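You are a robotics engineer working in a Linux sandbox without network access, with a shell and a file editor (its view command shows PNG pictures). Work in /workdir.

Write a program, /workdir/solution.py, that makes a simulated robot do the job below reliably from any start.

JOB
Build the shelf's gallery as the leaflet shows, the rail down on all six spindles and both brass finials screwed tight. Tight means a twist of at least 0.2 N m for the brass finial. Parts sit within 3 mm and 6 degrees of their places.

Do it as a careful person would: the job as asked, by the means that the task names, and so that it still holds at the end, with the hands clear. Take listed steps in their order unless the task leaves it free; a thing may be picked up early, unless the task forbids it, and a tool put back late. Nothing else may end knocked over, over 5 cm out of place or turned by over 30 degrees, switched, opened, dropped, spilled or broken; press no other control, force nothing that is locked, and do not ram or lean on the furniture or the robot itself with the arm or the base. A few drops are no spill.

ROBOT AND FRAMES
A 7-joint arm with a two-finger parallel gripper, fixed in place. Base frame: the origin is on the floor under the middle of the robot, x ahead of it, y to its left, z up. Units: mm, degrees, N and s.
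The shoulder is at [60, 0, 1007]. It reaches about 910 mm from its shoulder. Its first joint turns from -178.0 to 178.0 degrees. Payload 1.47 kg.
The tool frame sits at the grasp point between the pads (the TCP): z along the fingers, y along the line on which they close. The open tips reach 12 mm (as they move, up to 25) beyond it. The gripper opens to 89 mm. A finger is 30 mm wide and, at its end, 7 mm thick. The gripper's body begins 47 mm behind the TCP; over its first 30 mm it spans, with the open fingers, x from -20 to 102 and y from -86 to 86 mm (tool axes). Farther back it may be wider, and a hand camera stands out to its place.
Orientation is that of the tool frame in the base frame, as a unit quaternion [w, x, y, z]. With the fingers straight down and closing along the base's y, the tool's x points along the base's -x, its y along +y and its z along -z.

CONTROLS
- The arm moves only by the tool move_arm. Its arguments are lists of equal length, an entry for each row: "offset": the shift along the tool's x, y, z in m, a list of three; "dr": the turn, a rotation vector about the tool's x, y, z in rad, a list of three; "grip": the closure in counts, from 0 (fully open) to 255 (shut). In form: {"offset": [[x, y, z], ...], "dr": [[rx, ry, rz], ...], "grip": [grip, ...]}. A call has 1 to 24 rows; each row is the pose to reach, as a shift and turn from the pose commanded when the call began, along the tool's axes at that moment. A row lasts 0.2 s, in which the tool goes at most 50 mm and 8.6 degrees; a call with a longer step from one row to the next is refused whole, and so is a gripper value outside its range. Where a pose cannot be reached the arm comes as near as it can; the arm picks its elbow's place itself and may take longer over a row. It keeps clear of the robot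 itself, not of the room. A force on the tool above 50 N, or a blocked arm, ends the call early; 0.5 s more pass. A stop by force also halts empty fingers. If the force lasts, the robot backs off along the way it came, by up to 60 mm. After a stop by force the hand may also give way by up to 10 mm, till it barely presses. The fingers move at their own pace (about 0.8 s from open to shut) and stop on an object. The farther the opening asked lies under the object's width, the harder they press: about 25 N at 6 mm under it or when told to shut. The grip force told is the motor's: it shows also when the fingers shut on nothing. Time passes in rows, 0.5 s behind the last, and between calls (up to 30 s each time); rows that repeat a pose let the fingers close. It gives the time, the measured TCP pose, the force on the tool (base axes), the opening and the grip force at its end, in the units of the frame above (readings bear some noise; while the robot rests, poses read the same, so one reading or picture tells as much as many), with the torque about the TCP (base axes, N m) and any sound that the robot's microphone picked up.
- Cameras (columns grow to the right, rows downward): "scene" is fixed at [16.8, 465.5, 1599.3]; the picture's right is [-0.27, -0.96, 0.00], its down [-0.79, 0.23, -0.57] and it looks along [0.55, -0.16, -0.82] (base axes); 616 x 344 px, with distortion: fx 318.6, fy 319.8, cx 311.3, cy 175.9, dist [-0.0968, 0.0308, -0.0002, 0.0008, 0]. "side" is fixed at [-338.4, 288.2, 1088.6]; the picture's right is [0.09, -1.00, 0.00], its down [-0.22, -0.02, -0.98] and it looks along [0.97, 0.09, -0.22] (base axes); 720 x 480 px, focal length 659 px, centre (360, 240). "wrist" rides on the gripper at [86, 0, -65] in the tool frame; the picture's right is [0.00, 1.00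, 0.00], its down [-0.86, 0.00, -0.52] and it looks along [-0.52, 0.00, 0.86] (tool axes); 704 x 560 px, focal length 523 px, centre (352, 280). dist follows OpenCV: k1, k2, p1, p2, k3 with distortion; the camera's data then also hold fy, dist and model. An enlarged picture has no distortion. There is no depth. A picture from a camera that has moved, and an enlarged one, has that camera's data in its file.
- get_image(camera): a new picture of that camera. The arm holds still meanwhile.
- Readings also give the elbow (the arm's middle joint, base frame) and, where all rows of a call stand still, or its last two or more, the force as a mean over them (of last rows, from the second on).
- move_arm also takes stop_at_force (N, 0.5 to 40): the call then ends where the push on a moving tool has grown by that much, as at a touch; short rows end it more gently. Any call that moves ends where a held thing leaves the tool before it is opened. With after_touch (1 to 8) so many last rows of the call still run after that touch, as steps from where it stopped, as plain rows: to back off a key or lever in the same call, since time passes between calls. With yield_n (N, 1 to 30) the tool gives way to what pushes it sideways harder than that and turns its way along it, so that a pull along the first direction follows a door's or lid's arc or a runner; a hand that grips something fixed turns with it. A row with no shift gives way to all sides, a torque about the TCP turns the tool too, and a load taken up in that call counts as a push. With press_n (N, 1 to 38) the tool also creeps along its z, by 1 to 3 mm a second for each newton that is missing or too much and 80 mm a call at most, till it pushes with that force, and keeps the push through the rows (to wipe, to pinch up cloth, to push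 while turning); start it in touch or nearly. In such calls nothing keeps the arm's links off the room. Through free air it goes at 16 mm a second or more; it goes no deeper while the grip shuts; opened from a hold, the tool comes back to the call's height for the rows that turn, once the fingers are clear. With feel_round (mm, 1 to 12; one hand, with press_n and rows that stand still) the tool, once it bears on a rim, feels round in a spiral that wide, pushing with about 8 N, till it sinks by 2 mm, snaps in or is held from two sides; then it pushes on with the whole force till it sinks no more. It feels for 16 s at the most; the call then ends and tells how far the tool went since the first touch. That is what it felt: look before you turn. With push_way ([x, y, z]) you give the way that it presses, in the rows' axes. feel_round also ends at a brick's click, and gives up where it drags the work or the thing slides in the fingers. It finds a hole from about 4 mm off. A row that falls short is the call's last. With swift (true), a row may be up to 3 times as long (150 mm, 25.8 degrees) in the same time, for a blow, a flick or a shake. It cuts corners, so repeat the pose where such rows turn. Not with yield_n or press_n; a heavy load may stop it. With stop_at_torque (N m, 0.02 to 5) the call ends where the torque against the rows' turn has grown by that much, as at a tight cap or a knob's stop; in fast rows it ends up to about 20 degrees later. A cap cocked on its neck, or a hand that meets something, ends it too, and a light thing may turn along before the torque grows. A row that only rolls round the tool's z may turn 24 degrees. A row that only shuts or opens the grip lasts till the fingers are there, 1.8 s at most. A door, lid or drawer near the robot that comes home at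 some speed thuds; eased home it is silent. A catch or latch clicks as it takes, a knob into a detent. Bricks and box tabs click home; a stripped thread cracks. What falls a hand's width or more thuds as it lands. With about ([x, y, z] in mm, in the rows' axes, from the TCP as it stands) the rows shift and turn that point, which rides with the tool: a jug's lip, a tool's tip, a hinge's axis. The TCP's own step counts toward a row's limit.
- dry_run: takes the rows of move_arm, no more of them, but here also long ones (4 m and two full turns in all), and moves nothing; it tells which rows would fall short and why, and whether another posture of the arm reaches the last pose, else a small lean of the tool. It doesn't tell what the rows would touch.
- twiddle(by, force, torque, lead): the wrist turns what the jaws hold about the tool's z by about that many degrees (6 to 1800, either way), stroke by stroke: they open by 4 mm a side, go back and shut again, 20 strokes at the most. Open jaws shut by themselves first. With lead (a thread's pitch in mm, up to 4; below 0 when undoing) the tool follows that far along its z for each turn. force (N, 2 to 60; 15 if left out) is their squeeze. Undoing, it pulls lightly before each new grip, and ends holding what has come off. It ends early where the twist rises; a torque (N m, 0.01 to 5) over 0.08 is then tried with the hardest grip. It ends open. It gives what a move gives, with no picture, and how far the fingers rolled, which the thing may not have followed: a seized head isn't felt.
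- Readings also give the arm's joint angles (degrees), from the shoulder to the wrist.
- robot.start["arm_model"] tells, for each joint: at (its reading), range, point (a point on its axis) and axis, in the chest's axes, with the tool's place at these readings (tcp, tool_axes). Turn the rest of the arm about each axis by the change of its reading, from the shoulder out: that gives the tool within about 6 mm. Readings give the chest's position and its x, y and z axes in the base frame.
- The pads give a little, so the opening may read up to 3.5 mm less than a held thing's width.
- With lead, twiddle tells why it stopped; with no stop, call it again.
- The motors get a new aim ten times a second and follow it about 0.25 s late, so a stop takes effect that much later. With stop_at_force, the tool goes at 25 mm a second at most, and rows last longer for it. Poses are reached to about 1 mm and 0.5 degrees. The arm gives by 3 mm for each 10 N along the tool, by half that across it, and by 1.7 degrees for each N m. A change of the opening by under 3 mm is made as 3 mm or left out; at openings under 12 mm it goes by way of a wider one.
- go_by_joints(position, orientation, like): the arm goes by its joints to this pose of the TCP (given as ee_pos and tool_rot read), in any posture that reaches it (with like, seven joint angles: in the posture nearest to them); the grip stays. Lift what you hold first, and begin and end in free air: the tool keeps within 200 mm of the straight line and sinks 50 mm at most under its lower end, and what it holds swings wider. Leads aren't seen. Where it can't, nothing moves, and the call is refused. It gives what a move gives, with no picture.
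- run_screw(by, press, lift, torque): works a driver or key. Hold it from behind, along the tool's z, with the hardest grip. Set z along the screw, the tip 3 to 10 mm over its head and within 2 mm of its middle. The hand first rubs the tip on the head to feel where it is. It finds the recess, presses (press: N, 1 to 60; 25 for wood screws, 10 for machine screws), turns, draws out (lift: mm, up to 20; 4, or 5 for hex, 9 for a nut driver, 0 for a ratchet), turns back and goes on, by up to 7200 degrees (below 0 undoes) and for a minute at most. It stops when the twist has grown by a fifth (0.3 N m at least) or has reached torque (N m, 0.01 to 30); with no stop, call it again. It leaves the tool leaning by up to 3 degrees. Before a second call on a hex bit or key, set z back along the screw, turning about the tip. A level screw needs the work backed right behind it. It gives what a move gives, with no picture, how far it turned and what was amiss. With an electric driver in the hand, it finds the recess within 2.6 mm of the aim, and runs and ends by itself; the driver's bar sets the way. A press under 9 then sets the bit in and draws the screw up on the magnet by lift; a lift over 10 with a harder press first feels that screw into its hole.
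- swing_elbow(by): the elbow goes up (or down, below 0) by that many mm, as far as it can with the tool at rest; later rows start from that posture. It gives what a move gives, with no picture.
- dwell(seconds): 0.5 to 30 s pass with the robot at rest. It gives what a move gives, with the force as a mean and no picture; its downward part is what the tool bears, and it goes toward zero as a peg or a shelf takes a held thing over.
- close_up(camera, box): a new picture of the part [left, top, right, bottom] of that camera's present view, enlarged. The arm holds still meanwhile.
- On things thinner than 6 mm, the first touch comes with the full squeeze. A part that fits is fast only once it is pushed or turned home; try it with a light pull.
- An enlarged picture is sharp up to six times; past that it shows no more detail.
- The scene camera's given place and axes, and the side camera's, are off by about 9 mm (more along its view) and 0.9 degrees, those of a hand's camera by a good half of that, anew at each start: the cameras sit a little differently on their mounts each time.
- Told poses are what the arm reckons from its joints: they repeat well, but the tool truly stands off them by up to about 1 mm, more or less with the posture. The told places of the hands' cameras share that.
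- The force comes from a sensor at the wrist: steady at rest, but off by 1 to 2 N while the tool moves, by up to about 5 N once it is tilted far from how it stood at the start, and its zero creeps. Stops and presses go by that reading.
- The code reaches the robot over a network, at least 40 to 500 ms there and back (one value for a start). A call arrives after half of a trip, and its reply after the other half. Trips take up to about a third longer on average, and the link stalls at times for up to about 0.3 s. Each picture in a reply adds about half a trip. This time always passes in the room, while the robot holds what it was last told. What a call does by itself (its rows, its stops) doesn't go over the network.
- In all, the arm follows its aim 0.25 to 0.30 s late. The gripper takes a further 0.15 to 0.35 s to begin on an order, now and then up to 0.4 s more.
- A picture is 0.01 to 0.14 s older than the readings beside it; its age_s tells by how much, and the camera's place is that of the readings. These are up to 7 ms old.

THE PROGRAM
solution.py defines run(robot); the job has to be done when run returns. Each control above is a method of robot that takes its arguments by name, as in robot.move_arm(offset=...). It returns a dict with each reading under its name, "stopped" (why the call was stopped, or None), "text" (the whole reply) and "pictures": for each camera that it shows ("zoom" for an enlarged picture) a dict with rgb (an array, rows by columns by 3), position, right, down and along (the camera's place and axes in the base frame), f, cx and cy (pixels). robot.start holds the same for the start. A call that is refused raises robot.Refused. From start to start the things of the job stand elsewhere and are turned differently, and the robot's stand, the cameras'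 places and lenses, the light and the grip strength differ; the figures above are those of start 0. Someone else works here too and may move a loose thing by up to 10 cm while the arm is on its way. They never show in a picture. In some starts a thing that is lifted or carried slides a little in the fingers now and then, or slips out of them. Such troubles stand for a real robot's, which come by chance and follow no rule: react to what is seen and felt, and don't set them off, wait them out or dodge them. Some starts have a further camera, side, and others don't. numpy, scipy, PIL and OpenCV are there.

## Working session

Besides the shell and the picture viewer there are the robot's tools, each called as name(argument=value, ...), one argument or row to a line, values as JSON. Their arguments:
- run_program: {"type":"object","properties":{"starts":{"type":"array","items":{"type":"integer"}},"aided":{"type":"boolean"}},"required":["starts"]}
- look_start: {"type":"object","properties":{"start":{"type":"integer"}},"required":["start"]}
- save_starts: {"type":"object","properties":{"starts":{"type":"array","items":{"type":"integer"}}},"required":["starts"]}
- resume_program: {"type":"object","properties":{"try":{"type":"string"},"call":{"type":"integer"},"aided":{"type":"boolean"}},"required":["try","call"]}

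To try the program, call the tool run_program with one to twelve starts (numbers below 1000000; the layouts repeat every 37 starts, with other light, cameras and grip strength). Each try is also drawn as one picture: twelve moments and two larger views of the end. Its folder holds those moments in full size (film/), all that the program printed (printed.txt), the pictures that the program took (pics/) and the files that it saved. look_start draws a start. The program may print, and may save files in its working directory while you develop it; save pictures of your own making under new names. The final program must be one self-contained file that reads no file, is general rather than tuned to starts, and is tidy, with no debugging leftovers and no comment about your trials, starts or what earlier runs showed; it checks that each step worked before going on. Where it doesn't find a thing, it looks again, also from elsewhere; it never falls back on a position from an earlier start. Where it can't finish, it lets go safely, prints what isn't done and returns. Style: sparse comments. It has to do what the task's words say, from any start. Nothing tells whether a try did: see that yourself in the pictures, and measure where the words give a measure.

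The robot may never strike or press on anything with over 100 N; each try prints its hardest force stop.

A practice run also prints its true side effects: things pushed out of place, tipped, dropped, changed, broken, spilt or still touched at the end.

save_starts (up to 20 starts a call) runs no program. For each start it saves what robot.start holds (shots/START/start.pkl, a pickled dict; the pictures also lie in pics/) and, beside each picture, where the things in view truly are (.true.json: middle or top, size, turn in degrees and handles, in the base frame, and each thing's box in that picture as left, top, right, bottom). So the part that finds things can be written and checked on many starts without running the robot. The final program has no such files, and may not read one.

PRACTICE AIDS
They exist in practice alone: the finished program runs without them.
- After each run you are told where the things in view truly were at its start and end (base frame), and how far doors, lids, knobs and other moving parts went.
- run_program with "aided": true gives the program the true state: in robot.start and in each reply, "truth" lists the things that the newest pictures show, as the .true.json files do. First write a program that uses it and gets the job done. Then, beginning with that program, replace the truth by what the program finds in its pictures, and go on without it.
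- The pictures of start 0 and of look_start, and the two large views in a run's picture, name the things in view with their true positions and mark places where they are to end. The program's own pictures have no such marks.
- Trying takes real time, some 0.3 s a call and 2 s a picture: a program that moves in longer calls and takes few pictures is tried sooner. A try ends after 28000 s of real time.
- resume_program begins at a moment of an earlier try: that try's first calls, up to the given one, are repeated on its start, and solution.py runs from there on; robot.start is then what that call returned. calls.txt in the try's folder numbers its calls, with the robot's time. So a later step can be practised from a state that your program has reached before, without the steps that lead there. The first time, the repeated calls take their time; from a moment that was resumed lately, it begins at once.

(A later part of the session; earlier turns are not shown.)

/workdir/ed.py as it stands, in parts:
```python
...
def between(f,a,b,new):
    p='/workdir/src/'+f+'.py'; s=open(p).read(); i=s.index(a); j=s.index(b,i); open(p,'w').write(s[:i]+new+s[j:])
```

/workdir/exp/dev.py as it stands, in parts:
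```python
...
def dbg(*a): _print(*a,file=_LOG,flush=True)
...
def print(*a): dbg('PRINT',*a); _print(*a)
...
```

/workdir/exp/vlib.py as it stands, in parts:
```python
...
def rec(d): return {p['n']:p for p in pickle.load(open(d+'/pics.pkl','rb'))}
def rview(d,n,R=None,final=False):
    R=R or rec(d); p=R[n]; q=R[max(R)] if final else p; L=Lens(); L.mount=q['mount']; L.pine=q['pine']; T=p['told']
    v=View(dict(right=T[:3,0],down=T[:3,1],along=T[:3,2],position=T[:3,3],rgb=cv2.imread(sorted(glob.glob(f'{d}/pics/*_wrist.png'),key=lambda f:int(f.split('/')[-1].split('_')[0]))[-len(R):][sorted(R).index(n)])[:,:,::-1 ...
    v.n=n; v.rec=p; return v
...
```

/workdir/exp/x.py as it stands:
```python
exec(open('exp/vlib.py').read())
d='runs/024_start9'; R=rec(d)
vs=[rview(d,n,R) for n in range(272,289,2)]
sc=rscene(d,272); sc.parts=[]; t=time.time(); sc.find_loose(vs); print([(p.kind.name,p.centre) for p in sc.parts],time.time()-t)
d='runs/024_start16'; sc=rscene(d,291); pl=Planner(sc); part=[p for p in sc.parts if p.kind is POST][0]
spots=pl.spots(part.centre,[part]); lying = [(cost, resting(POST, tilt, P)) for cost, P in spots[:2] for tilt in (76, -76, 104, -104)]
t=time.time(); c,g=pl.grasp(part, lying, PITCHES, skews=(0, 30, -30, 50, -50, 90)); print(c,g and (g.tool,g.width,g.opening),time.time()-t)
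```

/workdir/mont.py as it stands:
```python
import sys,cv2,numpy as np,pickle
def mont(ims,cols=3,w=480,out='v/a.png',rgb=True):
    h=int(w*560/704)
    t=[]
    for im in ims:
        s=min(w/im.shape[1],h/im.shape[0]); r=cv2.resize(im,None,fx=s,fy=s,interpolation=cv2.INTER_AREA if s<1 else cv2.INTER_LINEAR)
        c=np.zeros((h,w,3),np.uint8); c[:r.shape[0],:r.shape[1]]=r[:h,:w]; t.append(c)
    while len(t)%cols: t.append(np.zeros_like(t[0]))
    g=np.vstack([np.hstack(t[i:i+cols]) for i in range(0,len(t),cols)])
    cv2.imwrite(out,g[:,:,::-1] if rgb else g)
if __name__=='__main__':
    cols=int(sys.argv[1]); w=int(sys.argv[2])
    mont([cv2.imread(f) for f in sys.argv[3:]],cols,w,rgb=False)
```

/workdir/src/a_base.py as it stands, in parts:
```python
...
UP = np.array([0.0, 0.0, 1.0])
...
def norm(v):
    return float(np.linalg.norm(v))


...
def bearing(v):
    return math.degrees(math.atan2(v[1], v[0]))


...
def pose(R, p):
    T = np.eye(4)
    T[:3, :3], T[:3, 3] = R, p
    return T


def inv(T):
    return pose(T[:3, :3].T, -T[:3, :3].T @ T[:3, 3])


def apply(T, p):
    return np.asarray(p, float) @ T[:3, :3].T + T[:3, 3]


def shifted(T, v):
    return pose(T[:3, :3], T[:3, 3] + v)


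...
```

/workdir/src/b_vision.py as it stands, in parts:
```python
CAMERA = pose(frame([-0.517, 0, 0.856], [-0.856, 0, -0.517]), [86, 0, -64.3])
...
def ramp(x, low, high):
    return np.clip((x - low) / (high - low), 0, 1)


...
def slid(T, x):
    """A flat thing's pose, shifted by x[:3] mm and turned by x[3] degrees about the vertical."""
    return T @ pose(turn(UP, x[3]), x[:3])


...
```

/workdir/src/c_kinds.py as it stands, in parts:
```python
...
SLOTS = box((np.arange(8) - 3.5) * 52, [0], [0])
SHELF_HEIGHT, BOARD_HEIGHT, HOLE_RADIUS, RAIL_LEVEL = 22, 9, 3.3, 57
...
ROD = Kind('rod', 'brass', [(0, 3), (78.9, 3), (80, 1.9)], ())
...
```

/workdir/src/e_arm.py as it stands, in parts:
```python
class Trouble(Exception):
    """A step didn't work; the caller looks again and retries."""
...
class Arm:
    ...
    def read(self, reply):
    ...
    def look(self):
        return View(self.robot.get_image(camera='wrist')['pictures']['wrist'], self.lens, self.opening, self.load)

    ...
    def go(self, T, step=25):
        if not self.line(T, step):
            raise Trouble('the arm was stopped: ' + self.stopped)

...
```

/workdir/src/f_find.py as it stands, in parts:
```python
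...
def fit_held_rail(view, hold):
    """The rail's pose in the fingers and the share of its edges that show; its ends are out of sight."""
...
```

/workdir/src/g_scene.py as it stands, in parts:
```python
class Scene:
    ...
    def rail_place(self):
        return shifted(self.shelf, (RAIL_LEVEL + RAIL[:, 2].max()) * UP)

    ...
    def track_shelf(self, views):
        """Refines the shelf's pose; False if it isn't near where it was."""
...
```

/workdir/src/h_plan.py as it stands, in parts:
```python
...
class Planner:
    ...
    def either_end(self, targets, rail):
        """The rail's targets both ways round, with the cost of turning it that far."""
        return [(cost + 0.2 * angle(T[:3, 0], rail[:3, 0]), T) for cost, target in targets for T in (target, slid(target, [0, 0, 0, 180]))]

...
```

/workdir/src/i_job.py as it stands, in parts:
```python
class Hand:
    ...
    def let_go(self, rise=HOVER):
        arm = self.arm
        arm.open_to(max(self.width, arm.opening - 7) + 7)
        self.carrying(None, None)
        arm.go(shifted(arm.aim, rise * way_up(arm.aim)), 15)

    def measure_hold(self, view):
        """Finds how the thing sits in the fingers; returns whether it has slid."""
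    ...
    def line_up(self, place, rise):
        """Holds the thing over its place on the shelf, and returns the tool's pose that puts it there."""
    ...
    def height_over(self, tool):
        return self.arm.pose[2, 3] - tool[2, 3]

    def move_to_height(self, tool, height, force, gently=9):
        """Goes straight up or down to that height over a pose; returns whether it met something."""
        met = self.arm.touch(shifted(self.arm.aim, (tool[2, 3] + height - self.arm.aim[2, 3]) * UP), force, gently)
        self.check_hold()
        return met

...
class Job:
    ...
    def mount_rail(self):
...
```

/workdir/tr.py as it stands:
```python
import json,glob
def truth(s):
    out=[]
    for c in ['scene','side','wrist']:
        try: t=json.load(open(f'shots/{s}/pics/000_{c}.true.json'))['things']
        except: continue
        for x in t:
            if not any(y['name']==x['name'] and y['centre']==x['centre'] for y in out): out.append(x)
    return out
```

View /workdir/v/a.png

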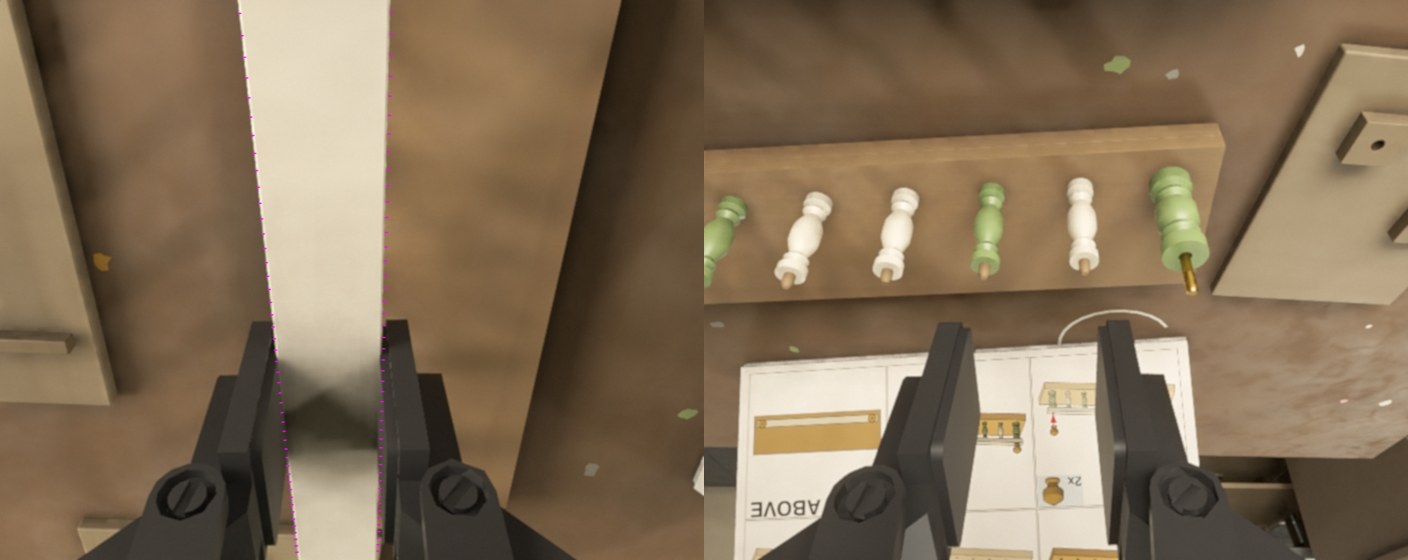

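```bash
cd /workdir && ls runs/025_start30 | head -20; sed -n 254,258p runs/025_start30/calls.txt | cut -c1-400; cat > /tmp/a.py <<'E'
exec(open('exp/vlib.py').read())
import sys
for d in ['runs/025_start30','runs/025_start16','runs/025_start7','runs/025_start24','runs/025_start12','runs/025_start29','runs/025_start23']:
  R=rec(d); print(d)
  for n,p in R.items():
    if p['hold'] is not None and p['kind'] is None and len(p['seated'])==8:
        tool=p['told']@inv(CAMERA); S=p['shelf']
        v=rview(d,n,R); hold,sh=fit_held_rail(v,p['hold'])
        D=inv(S)@v.tool@hold
        posts=[t['centre'] for t in p['truth'] if 'post' in t['name']]
        e=apply(D,SLOTS[::7]); e=e[np.argsort(e[:,0])]-SLOTS[::7]
        print(n,'ends off',e[:,:2].ravel(),'hold yaw %.2f'%((bearing(hold[:3,0])+90)%180-90),'shelf %.2f'%bearing(S[:3,0]),S[:3,3],[apply(inv(S),np.array(P))[:2] for P in posts])
E
python3 /tmp/a.py
```

```text
calls.txt
film
film.png
log.txt
pics
pics.pkl
printed.txt
solution.py
254 474.4 s get_image
255 475.6 s move_arm
256 478.0 s move_arm
257 479.7 s move_arm
258 480.8 s go_by_joints
runs/025_start30
254 ends off [-0.79  0.52 -0.79  0.18] hold yaw 0.09 shelf -37.56 [394.62 408.88 762.28] [array([-181.95,   -2.28]), array([182.66,  -0.67])]
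259 ends off [-0.75 -0.13 -0.75  0.32] hold yaw 0.06 shelf -37.65 [394.65 408.92 762.48] [array([-181.95,   -2.61]), array([182.66,  -0.44])]
264 ends off [-0.59  0.75 -0.59  1.42] hold yaw 0.03 shelf -37.65 [394.65 408.92 762.48] [array([-181.95,   -2.6 ]), array([182.66,  -0.43])]
269 ends off [-0.89  0.56 -0.89  1.24] hold yaw 0.03 shelf -37.67 [393.95 409.44 762.44] [array([-181.08,   -2.65]), array([183.53,  -0.36])]
274 ends off [-0.77  1.01 -0.83  0.41] hold yaw 0.09 shelf -37.65 [393.96 409.45 762.48] [array([-181.08,   -2.59]), array([183.53,  -0.45])]
279 ends off [-0.81  0.91 -0.81  0.76] hold yaw 0.05 shelf -37.67 [394.1  409.63 762.48] [array([-181.08,   -2.9 ]), array([183.53,  -0.59])]
284 ends off [-1.01  0.34 -1.01 -0.15] hold yaw 0.05 shelf -37.65 [394.08 409.62 762.48] [array([-181.08,   -2.8 ]), array([183.53,  -0.65])]
289 ends off [-1.15  0.77 -1.15  0.52] hold yaw 0.05 shelf -37.67 [393.93 409.41 762.47] [array([-181.08,   -2.6 ]), array([183.53,  -0.33])]
344 ends off [-0.28 -0.13 -0.28  1.29] hold yaw 0.07 shelf -37.50 [394.71 409.21 762.33] [array([-181.83,   -2.4 ]), array([182.78,  -1.18])]
349 ends off [-0.88  0.75 -0.95  0.23] hold yaw 0.05 shelf -37.67 [394.63 409.1  762.48] [array([-181.82,   -2.79]), array([182.78,  -0.5 ])]
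354 ends off [-0.79  1.61 -0.8   1.06] hold yaw 0.00 shelf -37.67 [394.61 409.07 762.48] [array([-181.82,   -2.76]), array([182.78,  -0.47])]
359 ends off [-0.87  0.72 -0.88  0.11] hold yaw 0.05 shelf -37.66 [394.7  409.19 762.48] [array([-181.82,   -2.88]), array([182.78,  -0.64])]
364 ends off [-0.74  0.71 -0.81  0.05] hold yaw 0.06 shelf -37.66 [394.61 409.07 762.48] [array([-181.82,   -2.73]), array([182.78,  -0.51])]
369 ends off [-0.69  0.83 -0.69  0.72] hold yaw 0.05 shelf -37.66 [394.58 409.04 762.48] [array([-181.82,   -2.7 ]), array([182.78,  -0.44])]
374 ends off [-0.84  1.01 -0.84  0.84] hold yaw 0.04 shelf -37.67 [394.78 409.29 762.48] [array([-181.82,   -3.04]), array([182.78,  -0.75])]
379 ends off [-1.35  0.89 -1.35  0.9 ] hold yaw 0.04 shelf -37.67 [394.75 409.26 762.48] [array([-181.82,   -3.  ]), array([182.78,  -0.71])]
435 ends off [-0.58  2.51 -0.6  -0.72] hold yaw 0.02 shelf -37.53 [394.69 409.03 762.27] [array([-181.92,   -2.33]), array([182.69,  -0.93])]
440 ends off [-1.02  0.72 -1.03  1.25] hold yaw 0.04 shelf -37.65 [394.69 409.04 762.48] [array([-181.91,   -2.7 ]), array([182.69,  -0.57])]
445 ends off [-1.38  0.81 -1.38  1.5 ] hold yaw 0.04 shelf -37.65 [393.99 409.57 762.44] [array([-181.03,   -2.73]), array([183.57,  -0.53])]
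450 ends off [-0.61  0.82 -0.61  1.26] hold yaw 0.05 shelf -37.64 [393.94 409.71 762.47] [array([-180.91,   -2.77]), array([183.7 ,  -0.64])]
455 ends off [-0.78  0.39 -0.78  0.98] hold yaw 0.03 shelf -37.65 [393.94 409.74 762.48] [array([-180.88,   -2.8 ]), array([183.72,  -0.67])]
460 ends off [-0.56  1.12 -0.56  1.41] hold yaw 0.08 shelf -37.65 [393.75 409.97 762.47] [array([-180.6 ,   -2.89]), array([184.01,  -0.71])]
465 ends off [-0.99  1.16 -1.    1.27] hold yaw 0.11 shelf -37.66 [393.76 409.92 762.48] [array([-180.63,   -2.89]), array([183.98,  -0.65])]
470 ends off [-0.44  0.71 -0.45  0.79] hold yaw 0.10 shelf -37.65 [393.43 409.86 762.47] [array([-180.41,   -2.61]), array([184.19,  -0.42])]
526 ends off [-0.62  2.15 -0.63 -0.47] hold yaw 0.04 shelf -37.51 [394.46 409.13 762.3 ] [array([-181.68,   -2.22]), array([182.93,  -0.93])]
531 ends off [-1.03  1.49 -1.1  -0.15] hold yaw 0.02 shelf -37.64 [394.59 409.29 762.48] [array([-181.67,   -2.83]), array([182.93,  -0.72])]
536 ends off [-0.66  2.49 -0.66  0.78] hold yaw 0.05 shelf -37.64 [394.6  409.3  762.48] [array([-181.67,   -2.85]), array([182.93,  -0.74])]
541 ends off [-0.59  2.12 -0.61  0.8 ] hold yaw 0.03 shelf -37.66 [394.62 409.33 762.48] [array([-181.67,   -2.94]), array([182.93,  -0.71])]
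546 ends off [-0.24  1.52 -0.31 -0.  ] hold yaw 0.05 shelf -37.65 [394.66 409.39 762.48] [array([-181.67,   -2.97]), array([182.93,  -0.82])]
551 ends off [-0.76  1.09 -0.76 -0.44] hold yaw 0.06 shelf -37.66 [394.54 409.23 762.48] [array([-181.67,   -2.8 ]), array([182.93,  -0.59])]
556 ends off [-1.15  1.58 -1.15 -0.01] hold yaw 0.06 shelf -37.64 [394.47 409.13 762.48] [array([-181.67,   -2.64]), array([182.93,  -0.51])]
561 ends off [-0.56  1.56 -0.57  0.33] hold yaw 0.03 shelf -37.65 [394.51 409.19 762.48] [array([-181.67,   -2.73]), array([182.93,  -0.56])]
617 ends off [-1.08  1.35 -1.09  0.15] hold yaw 0.09 shelf -37.48 [394.49 409.23 761.99] [array([-181.64,   -2.2 ]), array([182.97,  -1.13])]
runs/025_start16
256 ends off [-0.29  0.61 -0.31 -1.41] hold yaw -0.04 shelf -42.36 [419.62 351.85 761.25] [array([-182.46,    0.29]), array([181.33,  -0.9 ])]
runs/025_start7
252 ends off [-0.23 -0.24 -0.23 -0.59] hold yaw 0.03 shelf 150.13 [479.45 354.72 761.95] [array([181.5 ,   0.14]), array([-182.3 ,    1.06])]
runs/025_start24
258 ends off [-0.05  0.04 -0.06 -1.26] hold yaw -0.00 shelf -45.19 [541.17 348.22 761.75] [array([-180.98,   -0.88]), array([182.47,   0.34])]
runs/025_start12
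308 ends off [  53.02 -151.54   51.42 -117.56] hold yaw 0.15 shelf -45.98 [504.3  301.67 763.27] [array([-180.07,   -0.22]), array([183.45,  -1.1 ])]
358 ends off [ 0.22 -0.81  0.22 -0.2 ] hold yaw -0.03 shelf -46.01 [504.08 301.58 762.85] [array([-179.98,   -0.1 ]), array([183.54,  -0.76])]
runs/025_start29
392 ends off [ 0.74 -0.96  0.73 -1.72] hold yaw 0.12 shelf -42.52 [445.14 294.94 760.92] [array([-182.04,    0.04]), array([181.75,  -0.14])]
runs/025_start23
283 ends off [1.03 0.42 1.03 1.39] hold yaw -0.09 shelf -45.14 [461.39 377.5  761.71] [array([-181.65,   -0.36]), array([181.8 ,   0.52])]
```

```bash
cd /workdir && cat src/g_scene.py
```

```text
class Scene:
    """Where the things are, kept up to date from wrist pictures, and how far the gallery is built."""

    def __init__(self, arm):
        self.arm, self.space = arm, arm.space
        self.shelf = self.rail = self.leaflet = self.top = None
        self.parts, self.boards, self.doubts = [], [], []
        self.surveys = 0
        self.seated, self.capped, self.railed = set(), set(), False

    def slot(self, k, height=0):
        return self.shelf @ pose(np.eye(3), SLOTS[k] + height * UP)

    def place_of(self, k):
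        """Where the middle of the spindle or post of a slot belongs."""
        return self.slot(k, -ROW[k].foot)

    def rail_place(self):
        return shifted(self.shelf, (RAIL_LEVEL + RAIL[:, 2].max()) * UP)

    def finial_place(self, k):
        return self.slot(k, RAIL_LEVEL + np.ptp(RAIL[:, 2]) - FINIAL.foot)

    def doubted(self, part):
        return any(norm(flat(part.centre - P)) < 30 for P in self.doubts)

    def lacks(self):
        """Whether something that is still needed has not been found."""
        needed = [ROW[k] for k in range(len(ROW)) if k not in self.seated] + [FINIAL] * (2 - len(self.capped))
        found = [part.kind for part in self.parts if not self.doubted(part)]
        return any(found.count(kind) < needed.count(kind) for kind in needed) or (self.rail is None and not self.railed)

    def fixtures(self):
        """Name, pose and shape of all but the loose turned parts; a shape is a box's corners or a kind."""
        out = [('shelf', self.shelf, SHELF)] + [(('rod', k), self.slot(k), ROD) for k in (0, 7)]
        out += [(('seated', k), self.place_of(k), ROW[k]) for k in self.seated]
        out += [(('finial', k), self.finial_place(k), FINIAL) for k in self.capped]
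        if self.railed or self.rail is not None:
            out.append(('rail', self.rail_place() if self.railed else self.rail, RAIL))
        if self.leaflet is not None:
            out += [('leaflet', self.leaflet, LEAFLET), ('sheet', self.leaflet @ SHEET_LEAN, SHEET)]
        for i, (corners, T) in enumerate(self.boards):
            blocks = BARS if corners is RAIL_BOARD else [HOLDER + p for p in HOLDERS]
            out += [(('board', i, j), T, block) for j, block in enumerate([corners] + blocks)]
        return out

    def furnish(self):
        things = self.fixtures() + [(part, part.pose, part.kind) for part in self.parts]
        self.space.solids = {name: Solid(T, shape.points if isinstance(shape, Kind) else shape) for name, T, shape in things}

    def sweep(self, middle, stations):
        """Pictures from high up; a station is a radius and a bearing from middle."""
        views = []
        for radius, offset in stations:
            P = flat(self.arm.model.shoulder) + radius * heading(middle + offset) + self.space.table * UP
            self.arm.travel(self.arm.aimed(P, 450, middle + offset, 35 if radius > 600 else 25))
            views.append(self.arm.look())
        return views

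    def overview(self, wide=False):
        stations = [(490, d) for d in (-38, -13, 13, 38)] + [(690, d) for d in (46, 23, 0, -23, -46)]
        if wide:
            stations = ([(530, d) for d in (-65, -45, -25, 0, 25, 45, 65)] + [(730, d) for d in (68, 52, 36, 18, -18, -36, -52, -68)]
                        + [(400, d) for d in (-40, 0, 40)])
        aside = (0, 5, -5, 9, -9)[self.surveys % 5]
        self.surveys += 1
        return self.sweep(bearing(self.shelf[:3, 3] - self.arm.model.shoulder) + aside, stations)

    def begin(self):
        """Finds the shelf, learns the camera's mount and the table's height on it, and finds the rest."""
        arm, lens = self.arm, self.arm.lens
        camera = arm.robot.start['pictures']['scene']
        eye, ray = np.array(camera['position']), np.array(camera['along'])
        middle = bearing(eye + ray * (self.space.table - eye[2]) / ray[2] - arm.model.shoulder)
        arm.jump(arm.raised(arm.q, self.space.table + 320))
        views = []
        for station in [(radius, d) for radius in (530, 690) for d in (10, -10, 30, -30, 50, -50, 75, -75)]:
            views += self.sweep(middle, [station])
            self.shelf, score = find_row(views, self.space.table + SHELF_HEIGHT, (), False)
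            if score > 0.8:
                break
        else:
            raise Trouble('the shelf is nowhere to be seen')
        wide = self.overview()
        self.shelf, _ = find_row(wide, self.shelf[2, 3], (), False)
        strip = apply(self.shelf, box(range(-160, 161, 8), (-14, 14), [0]))
        lens.pine = np.median(np.vstack([lookup(v.logs, v.project(strip))[v.sees(strip)] for v in wide]), 0)
        for view in wide:
            view.adopt(lens)
        self.leaflet = find_leaflet(Plan(wide, self.space.table), self.space.table, self.shelf)
        self.furnish()
        close = []
        out = bearing(self.shelf[:3, 1] * np.sign(self.shelf[:3, 1] @ (self.shelf[:3, 3] - arm.model.shoulder)))
        for x, swing, tilt in ((0, -90, 0), (-100, 0, 0), (0, 0, 35), (100, 0, 0), (0, 90, 0)):
            arm.travel(arm.aimed(self.shelf[:3, 3] + x * heading(out + 90), 270, out + swing, tilt))
            close.append(arm.look())
        mount, row, error = calibrate(close, self.shelf)
        if error > 1.2:
            raise Trouble('the pictures of the shelf do not agree')
        lens.mount = mount
        self.space.table = row[2, 3] - SHELF_HEIGHT
        for view in wide + close:
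            view.adopt(lens)
        self.shelf = max((slid(row, [0, 0, 0, deg]) for deg in (0, 180)), key=lambda T: fit_block(close, T, SHELF, 'pine', (2, 1))[1])
        self.top = find_table(Plan(wide, self.space.table), self.space.table)
        self.take_stock(wide)

    def survey(self, wide=False):
        """Looks over the whole table again."""
        views = self.overview(wide)
        if not self.track_shelf(views):
            row, _ = find_row(views, self.space.table + SHELF_HEIGHT, self.seated, self.railed)
            row = row if row[:3, 0] @ self.shelf[:3, 0] > 0 else slid(row, [0, 0, 0, 180])
            self.shelf, self.space.solids = row, {}
            if not self.track_shelf(views):
                raise Trouble('the shelf is not to be found')
        self.audit(views)
        self.take_stock(views)

    def take_stock(self, views):
        table = self.space.table
        plan = Plan(views, table)
        self.leaflet = find_leaflet(plan, table, self.shelf)
        taken = plan.cover(self.shelf, SHELF) | (1 - plan.cover(np.eye(4), np.column_stack([self.top, np.zeros(4)])))
        if self.leaflet is not None:
            taken |= plan.cover(self.leaflet, LEAFLET * [1.3, 2, 1])
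        self.rail = None
        if not self.railed:
            rough = max((plan.match(rail_pattern(plan, z), z, range(180)) for z in table + np.array([10, 28, 95])), key=lambda m: m[1])
            rail, share = fit_rail(views, rough[0])
            self.rail = rail if rough[1] > 0.5 and share > 0.5 else None
        self.boards = find_boards(plan, table, taken, 0 * taken if self.rail is None else plan.cover(self.rail, RAIL * [1, 1.3, 1]))
        self.find_loose(views)
        self.boards = [(corners, T if corners is RAIL_BOARD else self.board_way(views, T)) for corners, T in self.boards]
        self.furnish()

    def board_way(self, views, T):
        """A spindle board's pose, turned so that its holders are where spindles stand or holes show."""
        def signs(T):
            holes = apply(T, HOLDERS)
            standing = sum(any(norm(flat(p.centre - P)) < 8 and p.kind.pegged for p in self.parts) for P in holes)
            dark = [lookup(cv2.dilate(v.spots(v.scale(P)), np.ones((7, 7))), v.project(P)) for v in views for P in holes if v.sees(P)]
            return standing + 3 * np.mean(dark or [0])
        return max((T, slid(T, [0, 0, 0, 180])), key=signs)

    def find_loose(self, views):
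        """Renews the loose parts that the pictures cover."""
        known = [(T, shape.rough if isinstance(shape, Kind) else [shape]) for name, T, shape in self.fixtures()
                 if name != 'shelf' and name[0] != 'board']
        found = find_parts(views, known, self.space.table, self.top)

        def same(a, b):
            return norm(a.centre - b.centre) < 18 and a.kind.tint == b.kind.tint

        def covered(part):
            points, itself = apply(part.pose, part.kind.points[::9]), [p for p in self.parts if same(p, part)]
            return sum(v.sees(points).all() and self.space.hidden(v.eye, points, itself).mean() < 0.3 for v in views) >= 2

        def gone(part):
            if any(norm(part.centre - T[:3, 3]) < 10 for T, _ in known) or any(same(part, new) and covered(new) for new in found):
                return True
            return covered(part) and fit_part(views, part, (2, 1.2), (1, 1, 1, 3, 3), self.space)[1] < 0.65

        kept = [old for old in self.parts if not gone(old)]
        self.parts = kept + [new for new in found if not any(same(old, new) for old in kept) and (covered(new) or len(views) > 4)]
        self.furnish()

    def shelf_contour(self, view, T):
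        free = [SLOTS[k] for k in range(1, 7) if k not in self.seated]
        contour = [(*outline(view, T, [SHELF[1::2]], 5), 'pine'), hole_contour(view, T, [] if self.railed else free, HOLE_RADIUS)]
        for k in (0, 7):
            if k not in self.capped:
                foot = RAIL_LEVEL + 13 if self.railed else RAIL_LEVEL if k in self.seated else 0
                points, normals = outline(view, T, [p + SLOTS[k] for p in ROD.pieces], 2)
                contour.append((points[points[:, 2] > foot + 1], normals[points[:, 2] > foot + 1], 'brass'))
        return visible(view, T, contour, self.space, ['shelf', ('rod', 0), ('rod', 7)])

    def track_shelf(self, views):
        """Refines the shelf's pose; False if it isn't near where it was."""
        start = pose(self.shelf[:3, :3], [*self.shelf[:2, 3], self.space.table + SHELF_HEIGHT])
        T, share = fit(lambda x: slid(start, x), (3, 3, 0.5, 0.7), views, self.shelf_contour, (4, 2, 1, 0.7))
        found = share > (0.4 if self.railed else 0.5)
        if found:
            self.shelf = T
            self.furnish()
        return found

    def standing(self, views, kind, place, skip):
        """How high over a place a part of that kind stands upright, or None."""
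        part, share = fit_part(views, Part(kind, place), (4, 2, 1, 0.6), (1.5, 1.5, 4, 4, 4), self.space, skip)
        core = apply(part.pose, kind.points[np.abs(kind.points[:, 2]) < kind.head][::5] * 0.6)
        colours = [lookup(v.colour(kind.tint), v.project(core))[v.sees(core) & ~self.space.hidden(v.eye, core, skip)] for v in views]
        off = part.centre - place[:3, 3]
        if share > 0.4 and norm(off[:2]) < 2.5 and angle(part.axis, UP) < 6 and np.mean(np.concatenate(colours + [[0]])) > 0.4:
            return off[2]

    def is_seated(self, views, k):
        height = self.standing(views, ROW[k], self.place_of(k), [('seated', k), ('rod', k)])
        return height is not None and abs(height) < 4.5

    def finial_height(self, views, k):
        """How far the finial on a rod stands above the rail, or None."""
        height = self.standing(views, FINIAL, shifted(self.finial_place(k), 2 * UP), [('finial', k), ('rod', k), 'rail'])
        return None if height is None else height + 2

    def audit(self, views):
        """Takes from the pictures how far the gallery is built."""
        covered = bool(self.capped)
        if len(self.seated) == len(ROW) and not covered:
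            rail, share = fit(lambda x: nudged(self.rail_place(), x), (2, 1, 5, 3, 1.5, 0.3), views,
                              lambda view, T: visible(view, T, rail_contour(view, T)[:2]), (6, 3, 1.5, 0.7))
            covered = share > 0.5
            self.railed = covered and np.abs(apply(rail, RAIL) - apply(self.rail_place(), RAIL))[:, 2].max() < 2.5
        if not covered:
            self.railed = False
            self.seated = {k for k in range(len(ROW)) if self.is_seated(views, k)}
        self.furnish()
        if self.railed:
            self.capped = {k for k in (0, 7) if self.finial_height(views, k) is not None}
            self.furnish()

    def check_gallery(self):
        """Audits the gallery from close by, and returns the pictures."""
        views = []
        for x in sorted((-115, 115), key=lambda x: norm(apply(self.shelf, [x, 0, 0]) - self.arm.pose[:3, 3])):
            for side in (1, -1) if not views else (-1, 1):
                points = apply(self.shelf, box(x + np.linspace(-75, 75, 4), [0], [45]))
                self.arm.travel(self.arm.viewpoint(points, 280, list(self.space.solids), side=UP + side * self.shelf[:3, 1]))
                views.append(self.arm.look())
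        if not self.track_shelf(views):
            raise Trouble('the shelf is not where it was')
        self.audit(views)
        return views

    def close_views(self, points, distance, skip, count=2):
        views = []
        for _ in range(count):
            self.arm.travel(self.arm.viewpoint(points, distance, skip, [v.eye for v in views]))
            views.append(self.arm.look())
        return views

    def inspect(self, part):
        """The part as it shows from close by, with what stands round it."""
        views = self.close_views(apply(part.pose, part.kind.points[::15]), 220, [part])
        self.find_loose(views)
        near = [p for p in self.parts if p.kind is part.kind and norm(p.centre - part.centre) < 45]
        if not near:
            self.doubts.append(part.centre)
            raise Trouble('the %s is not where it was' % part.kind.name)
        part = min(near, key=lambda p: norm(p.centre - part.centre))
        part.pose = fit_part(views, part, (1.5, 0.8, 0.5), space=self.space)[0].pose
        if angle(part.axis, UP) < 6:
            part.pose = pose(np.eye(3), part.centre)
        self.furnish()
        return part

    def inspect_rail(self):
        """Measures the rail from both sides at both ends, and turns its z away from its blind holes."""
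        if self.rail is None:
            raise Trouble('the rail is nowhere to be seen')
        views = []
        ends = sorted((-130, 130), key=lambda x: norm(apply(self.rail, [x, 0, 0]) - self.arm.pose[:3, 3]))
        for x, sides in zip(ends, ((1, -1), (-1, 1))):
            for side in sides:
                points = apply(self.rail, box(x + np.linspace(-60, 60, 7), [0], [0]))
                self.arm.travel(self.arm.viewpoint(points, 260, ['rail'], side=UP + 0.7 * side * np.cross(UP, self.rail[:3, 0])))
                views.append(self.arm.look())
        rail, share = fit_rail(views, self.rail, self.space)
        if share < 0.6 or norm(rail[:3, 3] - self.rail[:3, 3]) > 15:
            raise Trouble('the rail is not where it was')
        darkness = {1: [], -1: []}
        for view in views:
            spots = cv2.dilate(view.spots(view.scale(rail[:3, 3])), np.ones((5, 5)))
            for side in darkness:
                for P in apply(rail, SLOTS[1:-1] + [0, 0, side * 6.5]):
                    if angle(view.eye - P, side * rail[:3, 2]) < 65 and view.sees(P, 8) and not self.space.hidden(view.eye, P[None], ['rail'])[0]:
                        darkness[side].append(lookup(spots, view.project(P)))
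        side = max(darkness, key=lambda s: len(darkness[s]))
        if len(darkness[side]) < 3:
            raise Trouble('the faces of the rail do not show')
        holed = np.median(darkness[side]) > 0.12
        self.rail = nudged(rail, [0, 0, 0, 180]) if holed == (side > 0) else rail
        self.furnish()
```

```bash
cd /workdir && cat resume.py build.sh; cat exp/rail.py; ls exp | tr '\n' ' '
```

```text
# python3 resume.py RUN LOOK_N exp/x.py : dev build whose main() starts from the scene recorded at that look
import sys,pickle,base64,subprocess,re
d,n,x=sys.argv[1],int(sys.argv[2]),sys.argv[3]
p={p['n']:p for p in pickle.load(open(f'runs/{d}/pics.pkl','rb'))}[n]; p.pop('truth')
st=pickle.load(open('shots/0/start.pkl','rb')); p['model']={k:st[k] for k in ('arm_model','chest position')}
open('/tmp/res.py','w').write(f'''
import base64 as _b
_P=_pk.loads(_b.b64decode({base64.b64encode(pickle.dumps(p))!r})); _N[0]={sys.argv[4] if len(sys.argv)>4 else n}
_oldinit=Job.__init__
def _init(self,robot):
    robot.start=dict(_P['model'],**robot.start); _oldinit(self,robot); p=_P; sc=self.scene; K={{k.name:k for k in (WHITE,GREEN,POST,FINIAL)}}
    self.arm.lens.mount,self.arm.lens.pine,self.space.table=p['mount'],p['pine'],p['table']
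    sc.shelf,sc.seated,sc.rail,sc.railed,sc.capped,sc.leaflet,sc.top=(p[k] for k in 'shelf seated rail railed capped leaflet top'.split())
    sc.parts=[Part(K[k],T) for k,T in p['parts']]; sc.boards=[(RAIL_BOARD if r else SPINDLE_BOARD,T) for r,T in p['boards']]; sc.furnish()
    self.rail_ready=p.get('ready',True); self.tight=p.get('tight',set())
    if p['hold'] is not None:
        self.hand.carrying(K.get(p['kind']),p['hold']); self.hand.width=p.get('width') or 2*self.hand.kind.radius; self.arm.counts=255
Job.__init__=_init
'''+open(x).read())
subprocess.run(['./build.sh','dev','/tmp/res.py'])
#!/bin/bash
# ./build.sh            -> final solution.py ; ./build.sh dev [exp/x.py] -> with logging
cd /workdir; cat src/[a-y]_*.py > solution.py
[ "$1" = dev ] && cat exp/dev.py $2 >> solution.py
python3 -m py_compile solution.py && wc -l solution.py
class _Done(Exception): pass
def _stop(self): raise _Done()
Job.seat_next=_stop
ba.pkl ba.py ba0.pkl dev.py e1.py e2.py e3.py e4.py fake.py fing.py lib0.py rail.py t_survey.py truth_tab.py vlib.py x.py 
```

```bash
cd /workdir && cat > exp/x.py <<'E'
def ends(job,tool):
    D=inv(job.scene.shelf)@job.arm.pose@job.hand.hold; D0=inv(job.scene.shelf)@tool@job.hand.hold
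    e=apply(D,SLOTS[::7])-apply(D0,SLOTS[::7]); 
    if D[0,0]<0: e=e[::-1]
    return np.array([e[0,0],e[0,1],e[1,1]]),e[:,2]
def main(job):
    arm,scene,hand=job.arm,job.scene,job.hand
    entry=ROD.head-RAIL_LEVEL; S=scene.shelf
    tool0=hand.line_up(scene.rail_place(),entry+15); S=scene.shelf
    for a,l0,l1 in [(0,0,0),(0,-1,-1),(0,-2,-2),(0,1,1),(0,2,2),(-1.5,0,0),(-1.5,-1.5,-1.5),(-1.5,1.5,1.5),(1.5,0,0),(1.5,-1.5,-1.5),(1.5,1.5,1.5),(0,-3,-3),(0,-1,1),(0,-2,1),(0,-2,0)]:
        tool=slid(S,[a,(l0+l1)/2,0,math.degrees((l1-l0)/364)])@inv(S)@tool0
        arm.go(shifted(tool,(entry+12)*UP)); e0=ends(job,tool0)[0]
        arm.go(shifted(tool,(entry+7)*UP),2); e1=ends(job,tool0)[0]
        fix=shifted(tool,(entry+7)*UP)@inv(arm.pose)
        arm.go(fix@shifted(tool,(entry+3)*UP),2); e2=ends(job,tool0)[0]
        t0=arm.torque
        met=hand.move_to_height(fix@tool,entry-3,3); e3,z=ends(job,tool0)
        dbg('TRY',(a,l0,l1),e0,e1,e2,e3,'z',z-entry,'met',met,'tq',(arm.torque-t0)@S[:3,:3],'F',arm.force@S[:3,:3])
        hand.move_to_height(tool,entry+15,15,2)
        v=arm.look(); hand.measure_hold(v); scene.track_shelf([v]); dbg('SHELF',(inv(S)@scene.shelf)[:2,3]); scene.shelf=S
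        tool0=[T for _,T in job.planner.either_end([(0,scene.rail_place())],arm.aim@hand.hold) if T[:3,0]@(arm.aim@hand.hold)[:3,0]>0][0]@inv(hand.hold)
E
python3 resume.py 025_start30 254 exp/x.py 253
```

```text
2171 solution.py
```

resume_program(
  try="025_start30",
  call=253,
  aided=true,
)

```text
start 30: the program ran to its end; ended at 589 s after 92 calls; force stops 0; side effects: gallery rail is still touched; picture: runs/026_start30/film.png
truly, at the start (base frame, mm): pine shelf board middle [415.0, 435.0, 791.0], turned -37.0 degrees; white gallery spindle middle [101.0, 624.0, 787.0], turned -47.0 degrees; green gallery spindle middle [149.0, 573.0, 787.0], turned -47.0 degrees; white gallery spindle middle [145.0, 665.0, 787.0], turned -47.0 degrees; gallery post middle [-5.0, 548.0, 768.0], turned -45.0 degrees; white gallery spindle middle [527.0, 137.0, 787.0], turned -41.0 degrees; green gallery spindle middle [580.0, 91.0, 787.0], turned -41.0 degrees; white gallery spindle middle [567.0, 182.0, 787.0], turned -41.0 degrees; gallery post middle [756.0, 178.0, 768.0], turned 23.0 degrees; gallery rail middle [276.0, 309.0, 763.0], turned -41.0 degrees; brass finial middle [62.0, 674.0, 754.0], turned 122.0 degrees; brass finial middle [606.0, 64.0, 761.0], turned 74.0 degrees; rail board middle [276.0, 309.0, 748.0], turned -41.0 degrees; shelf leaflet middle [566.0, 660.0, 873.0], turned -35.0 degrees; baluster board middle [590.0, 155.0, 749.0], turned -41.0 degrees
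truly, at the end (base frame, mm): pine shelf board middle [415.0, 435.0, 791.0], turned -37.0 degrees; white gallery spindle middle [373.0, 424.0, 790.0], turned -83.0 degrees; green gallery spindle middle [332.0, 455.0, 790.0], turned -70.0 degrees; white gallery spindle middle [291.0, 487.0, 790.0], turned -68.0 degrees; gallery post middle [249.0, 518.0, 790.0], turned -68.0 degrees; white gallery spindle middle [498.0, 329.0, 790.0], turned -33.0 degrees; green gallery spindle middle [456.0, 360.0, 790.0], turned -17.0 degrees; white gallery spindle middle [415.0, 392.0, 790.0], turned -2.0 degrees; gallery post middle [539.0, 297.0, 790.0], turned 47.0 degrees; gallery rail middle [394.0, 407.0, 864.0], turned -37.0 degrees; brass finial middle [62.0, 674.0, 754.0], turned 122.0 degrees; brass finial middle [657.0, 5.0, 752.0], turned -123.0 degrees; rail board middle [276.0, 309.0, 748.0], turned -41.0 degrees; shelf leaflet middle [566.0, 660.0, 873.0], turned -35.0 degrees; baluster board middle [590.0, 156.0, 749.0], turned -41.0 degrees; spindle board middle [165.0, 637.0, 749.0], turned -47.0 degrees
```

```bash
cd /workdir && grep "TRY\|SHELF" runs/026_start30/log.txt | paste - - | sed 's/  */ /g'
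```

```text
TRY (0, 0, 0) [-0.45 -0.2 0.48] [ 0.07 -0.06 0.62] [ 0.25 -0.3 0.39] [-0.23 -0.57 0.11] z [-1.14 -0.36] met True tq [0. 0. 0.02] F [-0.1 -0.2 -0.1]	SHELF [-0. -0.13]
TRY (0, -1, -1) [-0.23 -1.42 -0.53] [ 0.14 -1.25 -0.36] [-0.63 -1.72 -0.83] [-0.33 -1.62 -0.73] z [-3.16 -3.14] met False tq [ 0.04 -0.03 0.01] F [-0.04 0.22 -0.3 ]	SHELF [-0. -0.22]
TRY (0, -2, -2) [-0.56 -2.27 -1.46] [-0.22 -2.39 -1.57] [-0.36 -2.37 -1.55] [-0.35 -2.23 -1.41] z [-3.28 -3.44] met False tq [-0.06 0.05 0. ] F [-0.02 0.36 -0.5 ]	SHELF [-0. -0.2]
TRY (0, 1, 1) [-0.09 0.33 1.21] [-0.17 0.27 1.15] [-0.23 0.45 1.33] [-0.21 0.76 1.64] z [ 0.1 -0.69] met True tq [-0.03 0.07 0. ] F [-0.14 0.02 0.9 ]	SHELF [-0.66 -0.25]
TRY (0, 2, 2) [-0.26 1.51 2.53] [0.02 1.47 2.49] [-0.11 1.73 2.74] [-0.15 1.85 2.87] z [-0.26 -0.25] met True tq [-0.05 -0.08 -0.03] F [-0.32 0.26 0.5 ]	SHELF [-0. -0.23]
TRY (-1.5, 0, 0) [-1.11 -0.77 0.18] [-1.21 -0.47 0.48] [-1.36 1.08 -1.65] [-1.37 1.31 -0.74] z [-0.48 -0.56] met True tq [-0. 0.21 0.05] F [ 0.28 -0.04 0.7 ]	SHELF [-0. -0.17]
TRY (-1.5, -1.5, -1.5) [-1.77 -2.34 -1.36] [-1.92 -1.73 -0.75] [-1.05 -2.7 -1.72] [-0.99 -2.78 -1.8 ] z [-4.11 -4.01] met False tq [0. 0.03 0. ] F [-0.1 0.3 0. ]	SHELF [0. 0.02]
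TRY (-1.5, 1.5, 1.5) [-1.37 1.11 2.06] [-1.15 0.75 1.7 ] [-1.74 1.68 2.63] [-1.71 1.76 2.72] z [ 0.2 -0.63] met True tq [-0.03 0.24 0.07] F [-0.08 -0.06 0.9 ]	SHELF [-0. -0.16]
TRY (1.5, 0, 0) [ 1.16 -0.56 0.51] [ 1.04 -0.4 0.67] [ 2.22 -0.63 0.44] [ 1.49 -0.18 0.89] z [ 0.26 -0.32] met True tq [-0.03 0.05 0.04] F [-0.08 -0.06 0.6 ]	SHELF [-0. -0.24]
TRY (1.5, -1.5, -1.5) [ 1.62 -1.74 -0.68] [ 1.57 -1.89 -0.83] [ 1.63 -1.97 -0.91] [ 1.62 -1.47 -0.41] z [-0.16 -0.41] met True tq [ 0.02 -0.06 -0.02] F [-0.26 -0.32 0.7 ]	SHELF [-0. 0.05]
TRY (1.5, 1.5, 1.5) [2.17 1.08 2.06] [2.08 0.88 1.86] [0.91 1.25 2.23] [1.27 1.27 2.25] z [-0.18 -0.48] met True tq [0.03 0.02 0. ] F [-0.02 -0.14 0.8 ]	SHELF [0. 0.12]
TRY (0, -3, -3) [ 0.3 -3.54 -2.61] [ 0.21 -3.97 -3.04] [ 0.5 -1.87 -3.93] [ 0.66 -0.86 -3.85] z [-4.54 -1.08] met False tq [ 0.01 -0.22 0. ] F [-0.67 0.37 1.3 ]	SHELF [-0. -0.05]
TRY (0, -1, 1) [ 0.46 -0.32 0.48] [ 0.76 -0.21 0.58] [-0.02 -2.32 1.47] [ 0.1 -1.94 1.84] z [-3.46 -1. ] met False tq [-0. -0.29 -0.02] F [-0.74 0.31 1.3 ]	SHELF [-0. -0.15]
TRY (0, -2, 1) [ 0.99 -2.07 1.7 ] [ 0.85 -2.05 1.72] [ 0.16 -2.96 0.81] [-0.1 -2.45 1.32] z [-4.01 -1.62] met False tq [-0.03 -0.15 0.03] F [0.29 0.6 0.7 ]	SHELF [ 0. -0.45]
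TRY (0, -2, 0) [ 0.54 -2.32 0.58] [ 0.54 -2.22 0.68] [-0.54 -2.8 0.1 ] [ 0.13 -2.4 -0.19] z [-2.72 -4. ] met False tq [ 0.03 -0. -0.04] F [-0.14 0.02 -0.2 ]	SHELF [-0. -0.15]
```

```bash
cd /workdir && cat > /tmp/e.py <<'E'
from ed import *
between('i_job','    def mount_rail(self):','        hand.let_go()\n        scene.railed = True','''    def mount_rail(self):
        """Lowers the rail over the rods, which it hides; each miss tells which end is off and narrows the search."""
        arm, scene, hand = self.arm, self.scene, self.hand
        entry = ROD.head - RAIL_LEVEL
        place, search = hand.line_up(scene.rail_place(), entry + 15) @ hand.hold, RodSearch()
        for _ in range(14):
            tool = slid(place, search.guess()) @ inv(hand.hold)
            arm.go(shifted(tool, (entry + 12) * UP))
            torque = arm.torque
            blocked = hand.move_to_height(tool, entry - 5, 4)
            tipping = (arm.torque - torque) @ place[:3, 1]
            search.learn(inv(place) @ arm.pose @ hand.hold, [blocked or tipping > 0.12, blocked or tipping < -0.12])
            if not blocked and abs(tipping) <= 0.12:
                hand.move_to_height(tool, -3, 8, 14)
            if hand.height_over(tool) < 2:
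                break
            hand.move_to_height(tool, entry + 15, 15, 2)
            if hand.measure_hold(arm.look()):
                place = hand.line_up(scene.rail_place(), entry + 15) @ hand.hold
        else:
            raise Trouble('the rail does not go down')
''')
s=open('src/h_plan.py').read()
s+='''

class RodSearch:
    """How likely it is that the rail fits the rods at each shift and turn from where the pictures put it."""
    CATCH = 1.4

    def __init__(self):
        spans = np.arange(-7, 7.1, 0.5), np.arange(-5, 5.1, 0.5), [0], np.arange(-1, 1.01, 0.1)
        self.moves = np.stack(np.meshgrid(*spans, indexing='ij'), -1).reshape(len(spans[0]), len(spans[1]), -1, 4)
        self.ends = self.moves[..., None, :2] + np.radians(self.moves[..., None, 3:]) * SLOTS[::7, 1::-1]
        self.odds = (1 + np.sum((self.moves / [3, 3, 1, 0.5]) ** 2, -1)) ** -3

    def guess(self):
        return self.moves.reshape(-1, 4)[np.argmax(gaussian_filter(self.odds, 1.4, mode='constant'))]

    def learn(self, rail, missed):
        off = np.linalg.norm(self.ends - (apply(rail, SLOTS[::7]) - SLOTS[::7])[:, :2], axis=-1)
        passing = 0.05 + 0.9 * ramp(-off, -self.CATCH - 0.5, -self.CATCH + 0.5)
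        self.odds = self.odds * np.where(missed, 1 - passing, passing).prod(-1)
'''
open('src/h_plan.py','w').write(s)
E
python3 /tmp/e.py; cat ed.py; sed -n 1,110p src/a_base.py; grep -n "def ramp" -A3 src/*.py
```

```text
def sub(f,a,b):
    p='/workdir/src/'+f+'.py' if '/' not in f else f; s=open(p).read()
    assert s.count(a)==1,(f,s.count(a),a[:60]); open(p,'w').write(s.replace(a,b))
def between(f,a,b,new):
    p='/workdir/src/'+f+'.py'; s=open(p).read(); i=s.index(a); j=s.index(b,i); open(p,'w').write(s[:i]+new+s[j:])
import math
import re
from functools import lru_cache

import cv2
import numpy as np
from scipy.optimize import least_squares
from scipy.spatial.distance import cdist
from scipy.spatial.transform import Rotation

UP = np.array([0.0, 0.0, 1.0])


def unit(v):
    v = np.asarray(v, float)
    return v / (np.linalg.norm(v, axis=-1, keepdims=True) + 1e-12)


def norm(v):
    return float(np.linalg.norm(v))


def flat(v):
    return np.array([v[0], v[1], 0.0])


def heading(deg):
    return np.array([math.cos(math.radians(deg)), math.sin(math.radians(deg)), 0.0])


def bearing(v):
    return math.degrees(math.atan2(v[1], v[0]))


def angle(a, b):
    return math.degrees(math.acos(float(np.clip(unit(a) @ unit(b), -1, 1))))


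def turn(axis, deg):
    return Rotation.from_rotvec(unit(axis) * math.radians(deg)).as_matrix()


def rotvec(R):
    return Rotation.from_matrix(R).as_rotvec()


def from_rotvec(v):
    return Rotation.from_rotvec(v).as_matrix()


def align(a, b):
    """The smallest turn that takes direction a to b."""
    c = np.cross(unit(a), unit(b))
    return turn(c if norm(c) > 1e-9 else across(a), angle(a, b))


def across(a):
    return unit(np.cross(a, [1, 0, 0] if abs(unit(a)[0]) < 0.9 else [0, 1, 0]))


def pose(R, p):
    T = np.eye(4)
    T[:3, :3], T[:3, 3] = R, p
    return T


def inv(T):
    return pose(T[:3, :3].T, -T[:3, :3].T @ T[:3, 3])


def apply(T, p):
    return np.asarray(p, float) @ T[:3, :3].T + T[:3, 3]


def shifted(T, v):
    return pose(T[:3, :3], T[:3, 3] + v)


def turned(T, R, about):
    return pose(R @ T[:3, :3], about + R @ (T[:3, 3] - about))


def frame(z, y):
    z = unit(z)
    y = unit(y - (y @ z) * z)
    return np.column_stack([np.cross(y, z), y, z])


def blend(A, B, t):
    return pose(A[:3, :3] @ from_rotvec(t * rotvec(A[:3, :3].T @ B[:3, :3])), A[:3, 3] + t * (B[:3, 3] - A[:3, 3]))


def gap(A, B):
    return norm(A[:3, 3] - B[:3, 3]), math.degrees(norm(rotvec(A[:3, :3].T @ B[:3, :3])))


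class Kinematics:
    """Closed-form kinematics of the arm; the last joint's angle spans its redundancy."""
    LINKS = [(0, 0, 0), (0, -90, 0), (0, 90, 293), (52.5, 90, 0), (77.5, 90, 342.5), (0, 90, 0), (76, -90, 247)]

    def __init__(self, start):
        model = start['arm_model']
        self.shoulder = np.array(start['chest position']) + model['point'][0]
        self.low, self.high = np.array(model['range'], float).T

    def frames(self, q):
        q = np.radians(np.atleast_2d(q) * [1, 1, 1, -1, 1, 1, 1] + [0, 0, 0, 180, 0, 0, 0])
        T = np.tile(pose(np.eye(3), self.shoulder), (len(q), 1, 1))
        out = []
        for i, (a, alpha, d) in enumerate(self.LINKS):
src/b_vision.py:80:def ramp(x, low, high):
src/b_vision.py-81-    return np.clip((x - low) / (high - low), 0, 1)
src/b_vision.py-82-
src/b_vision.py-83-
```

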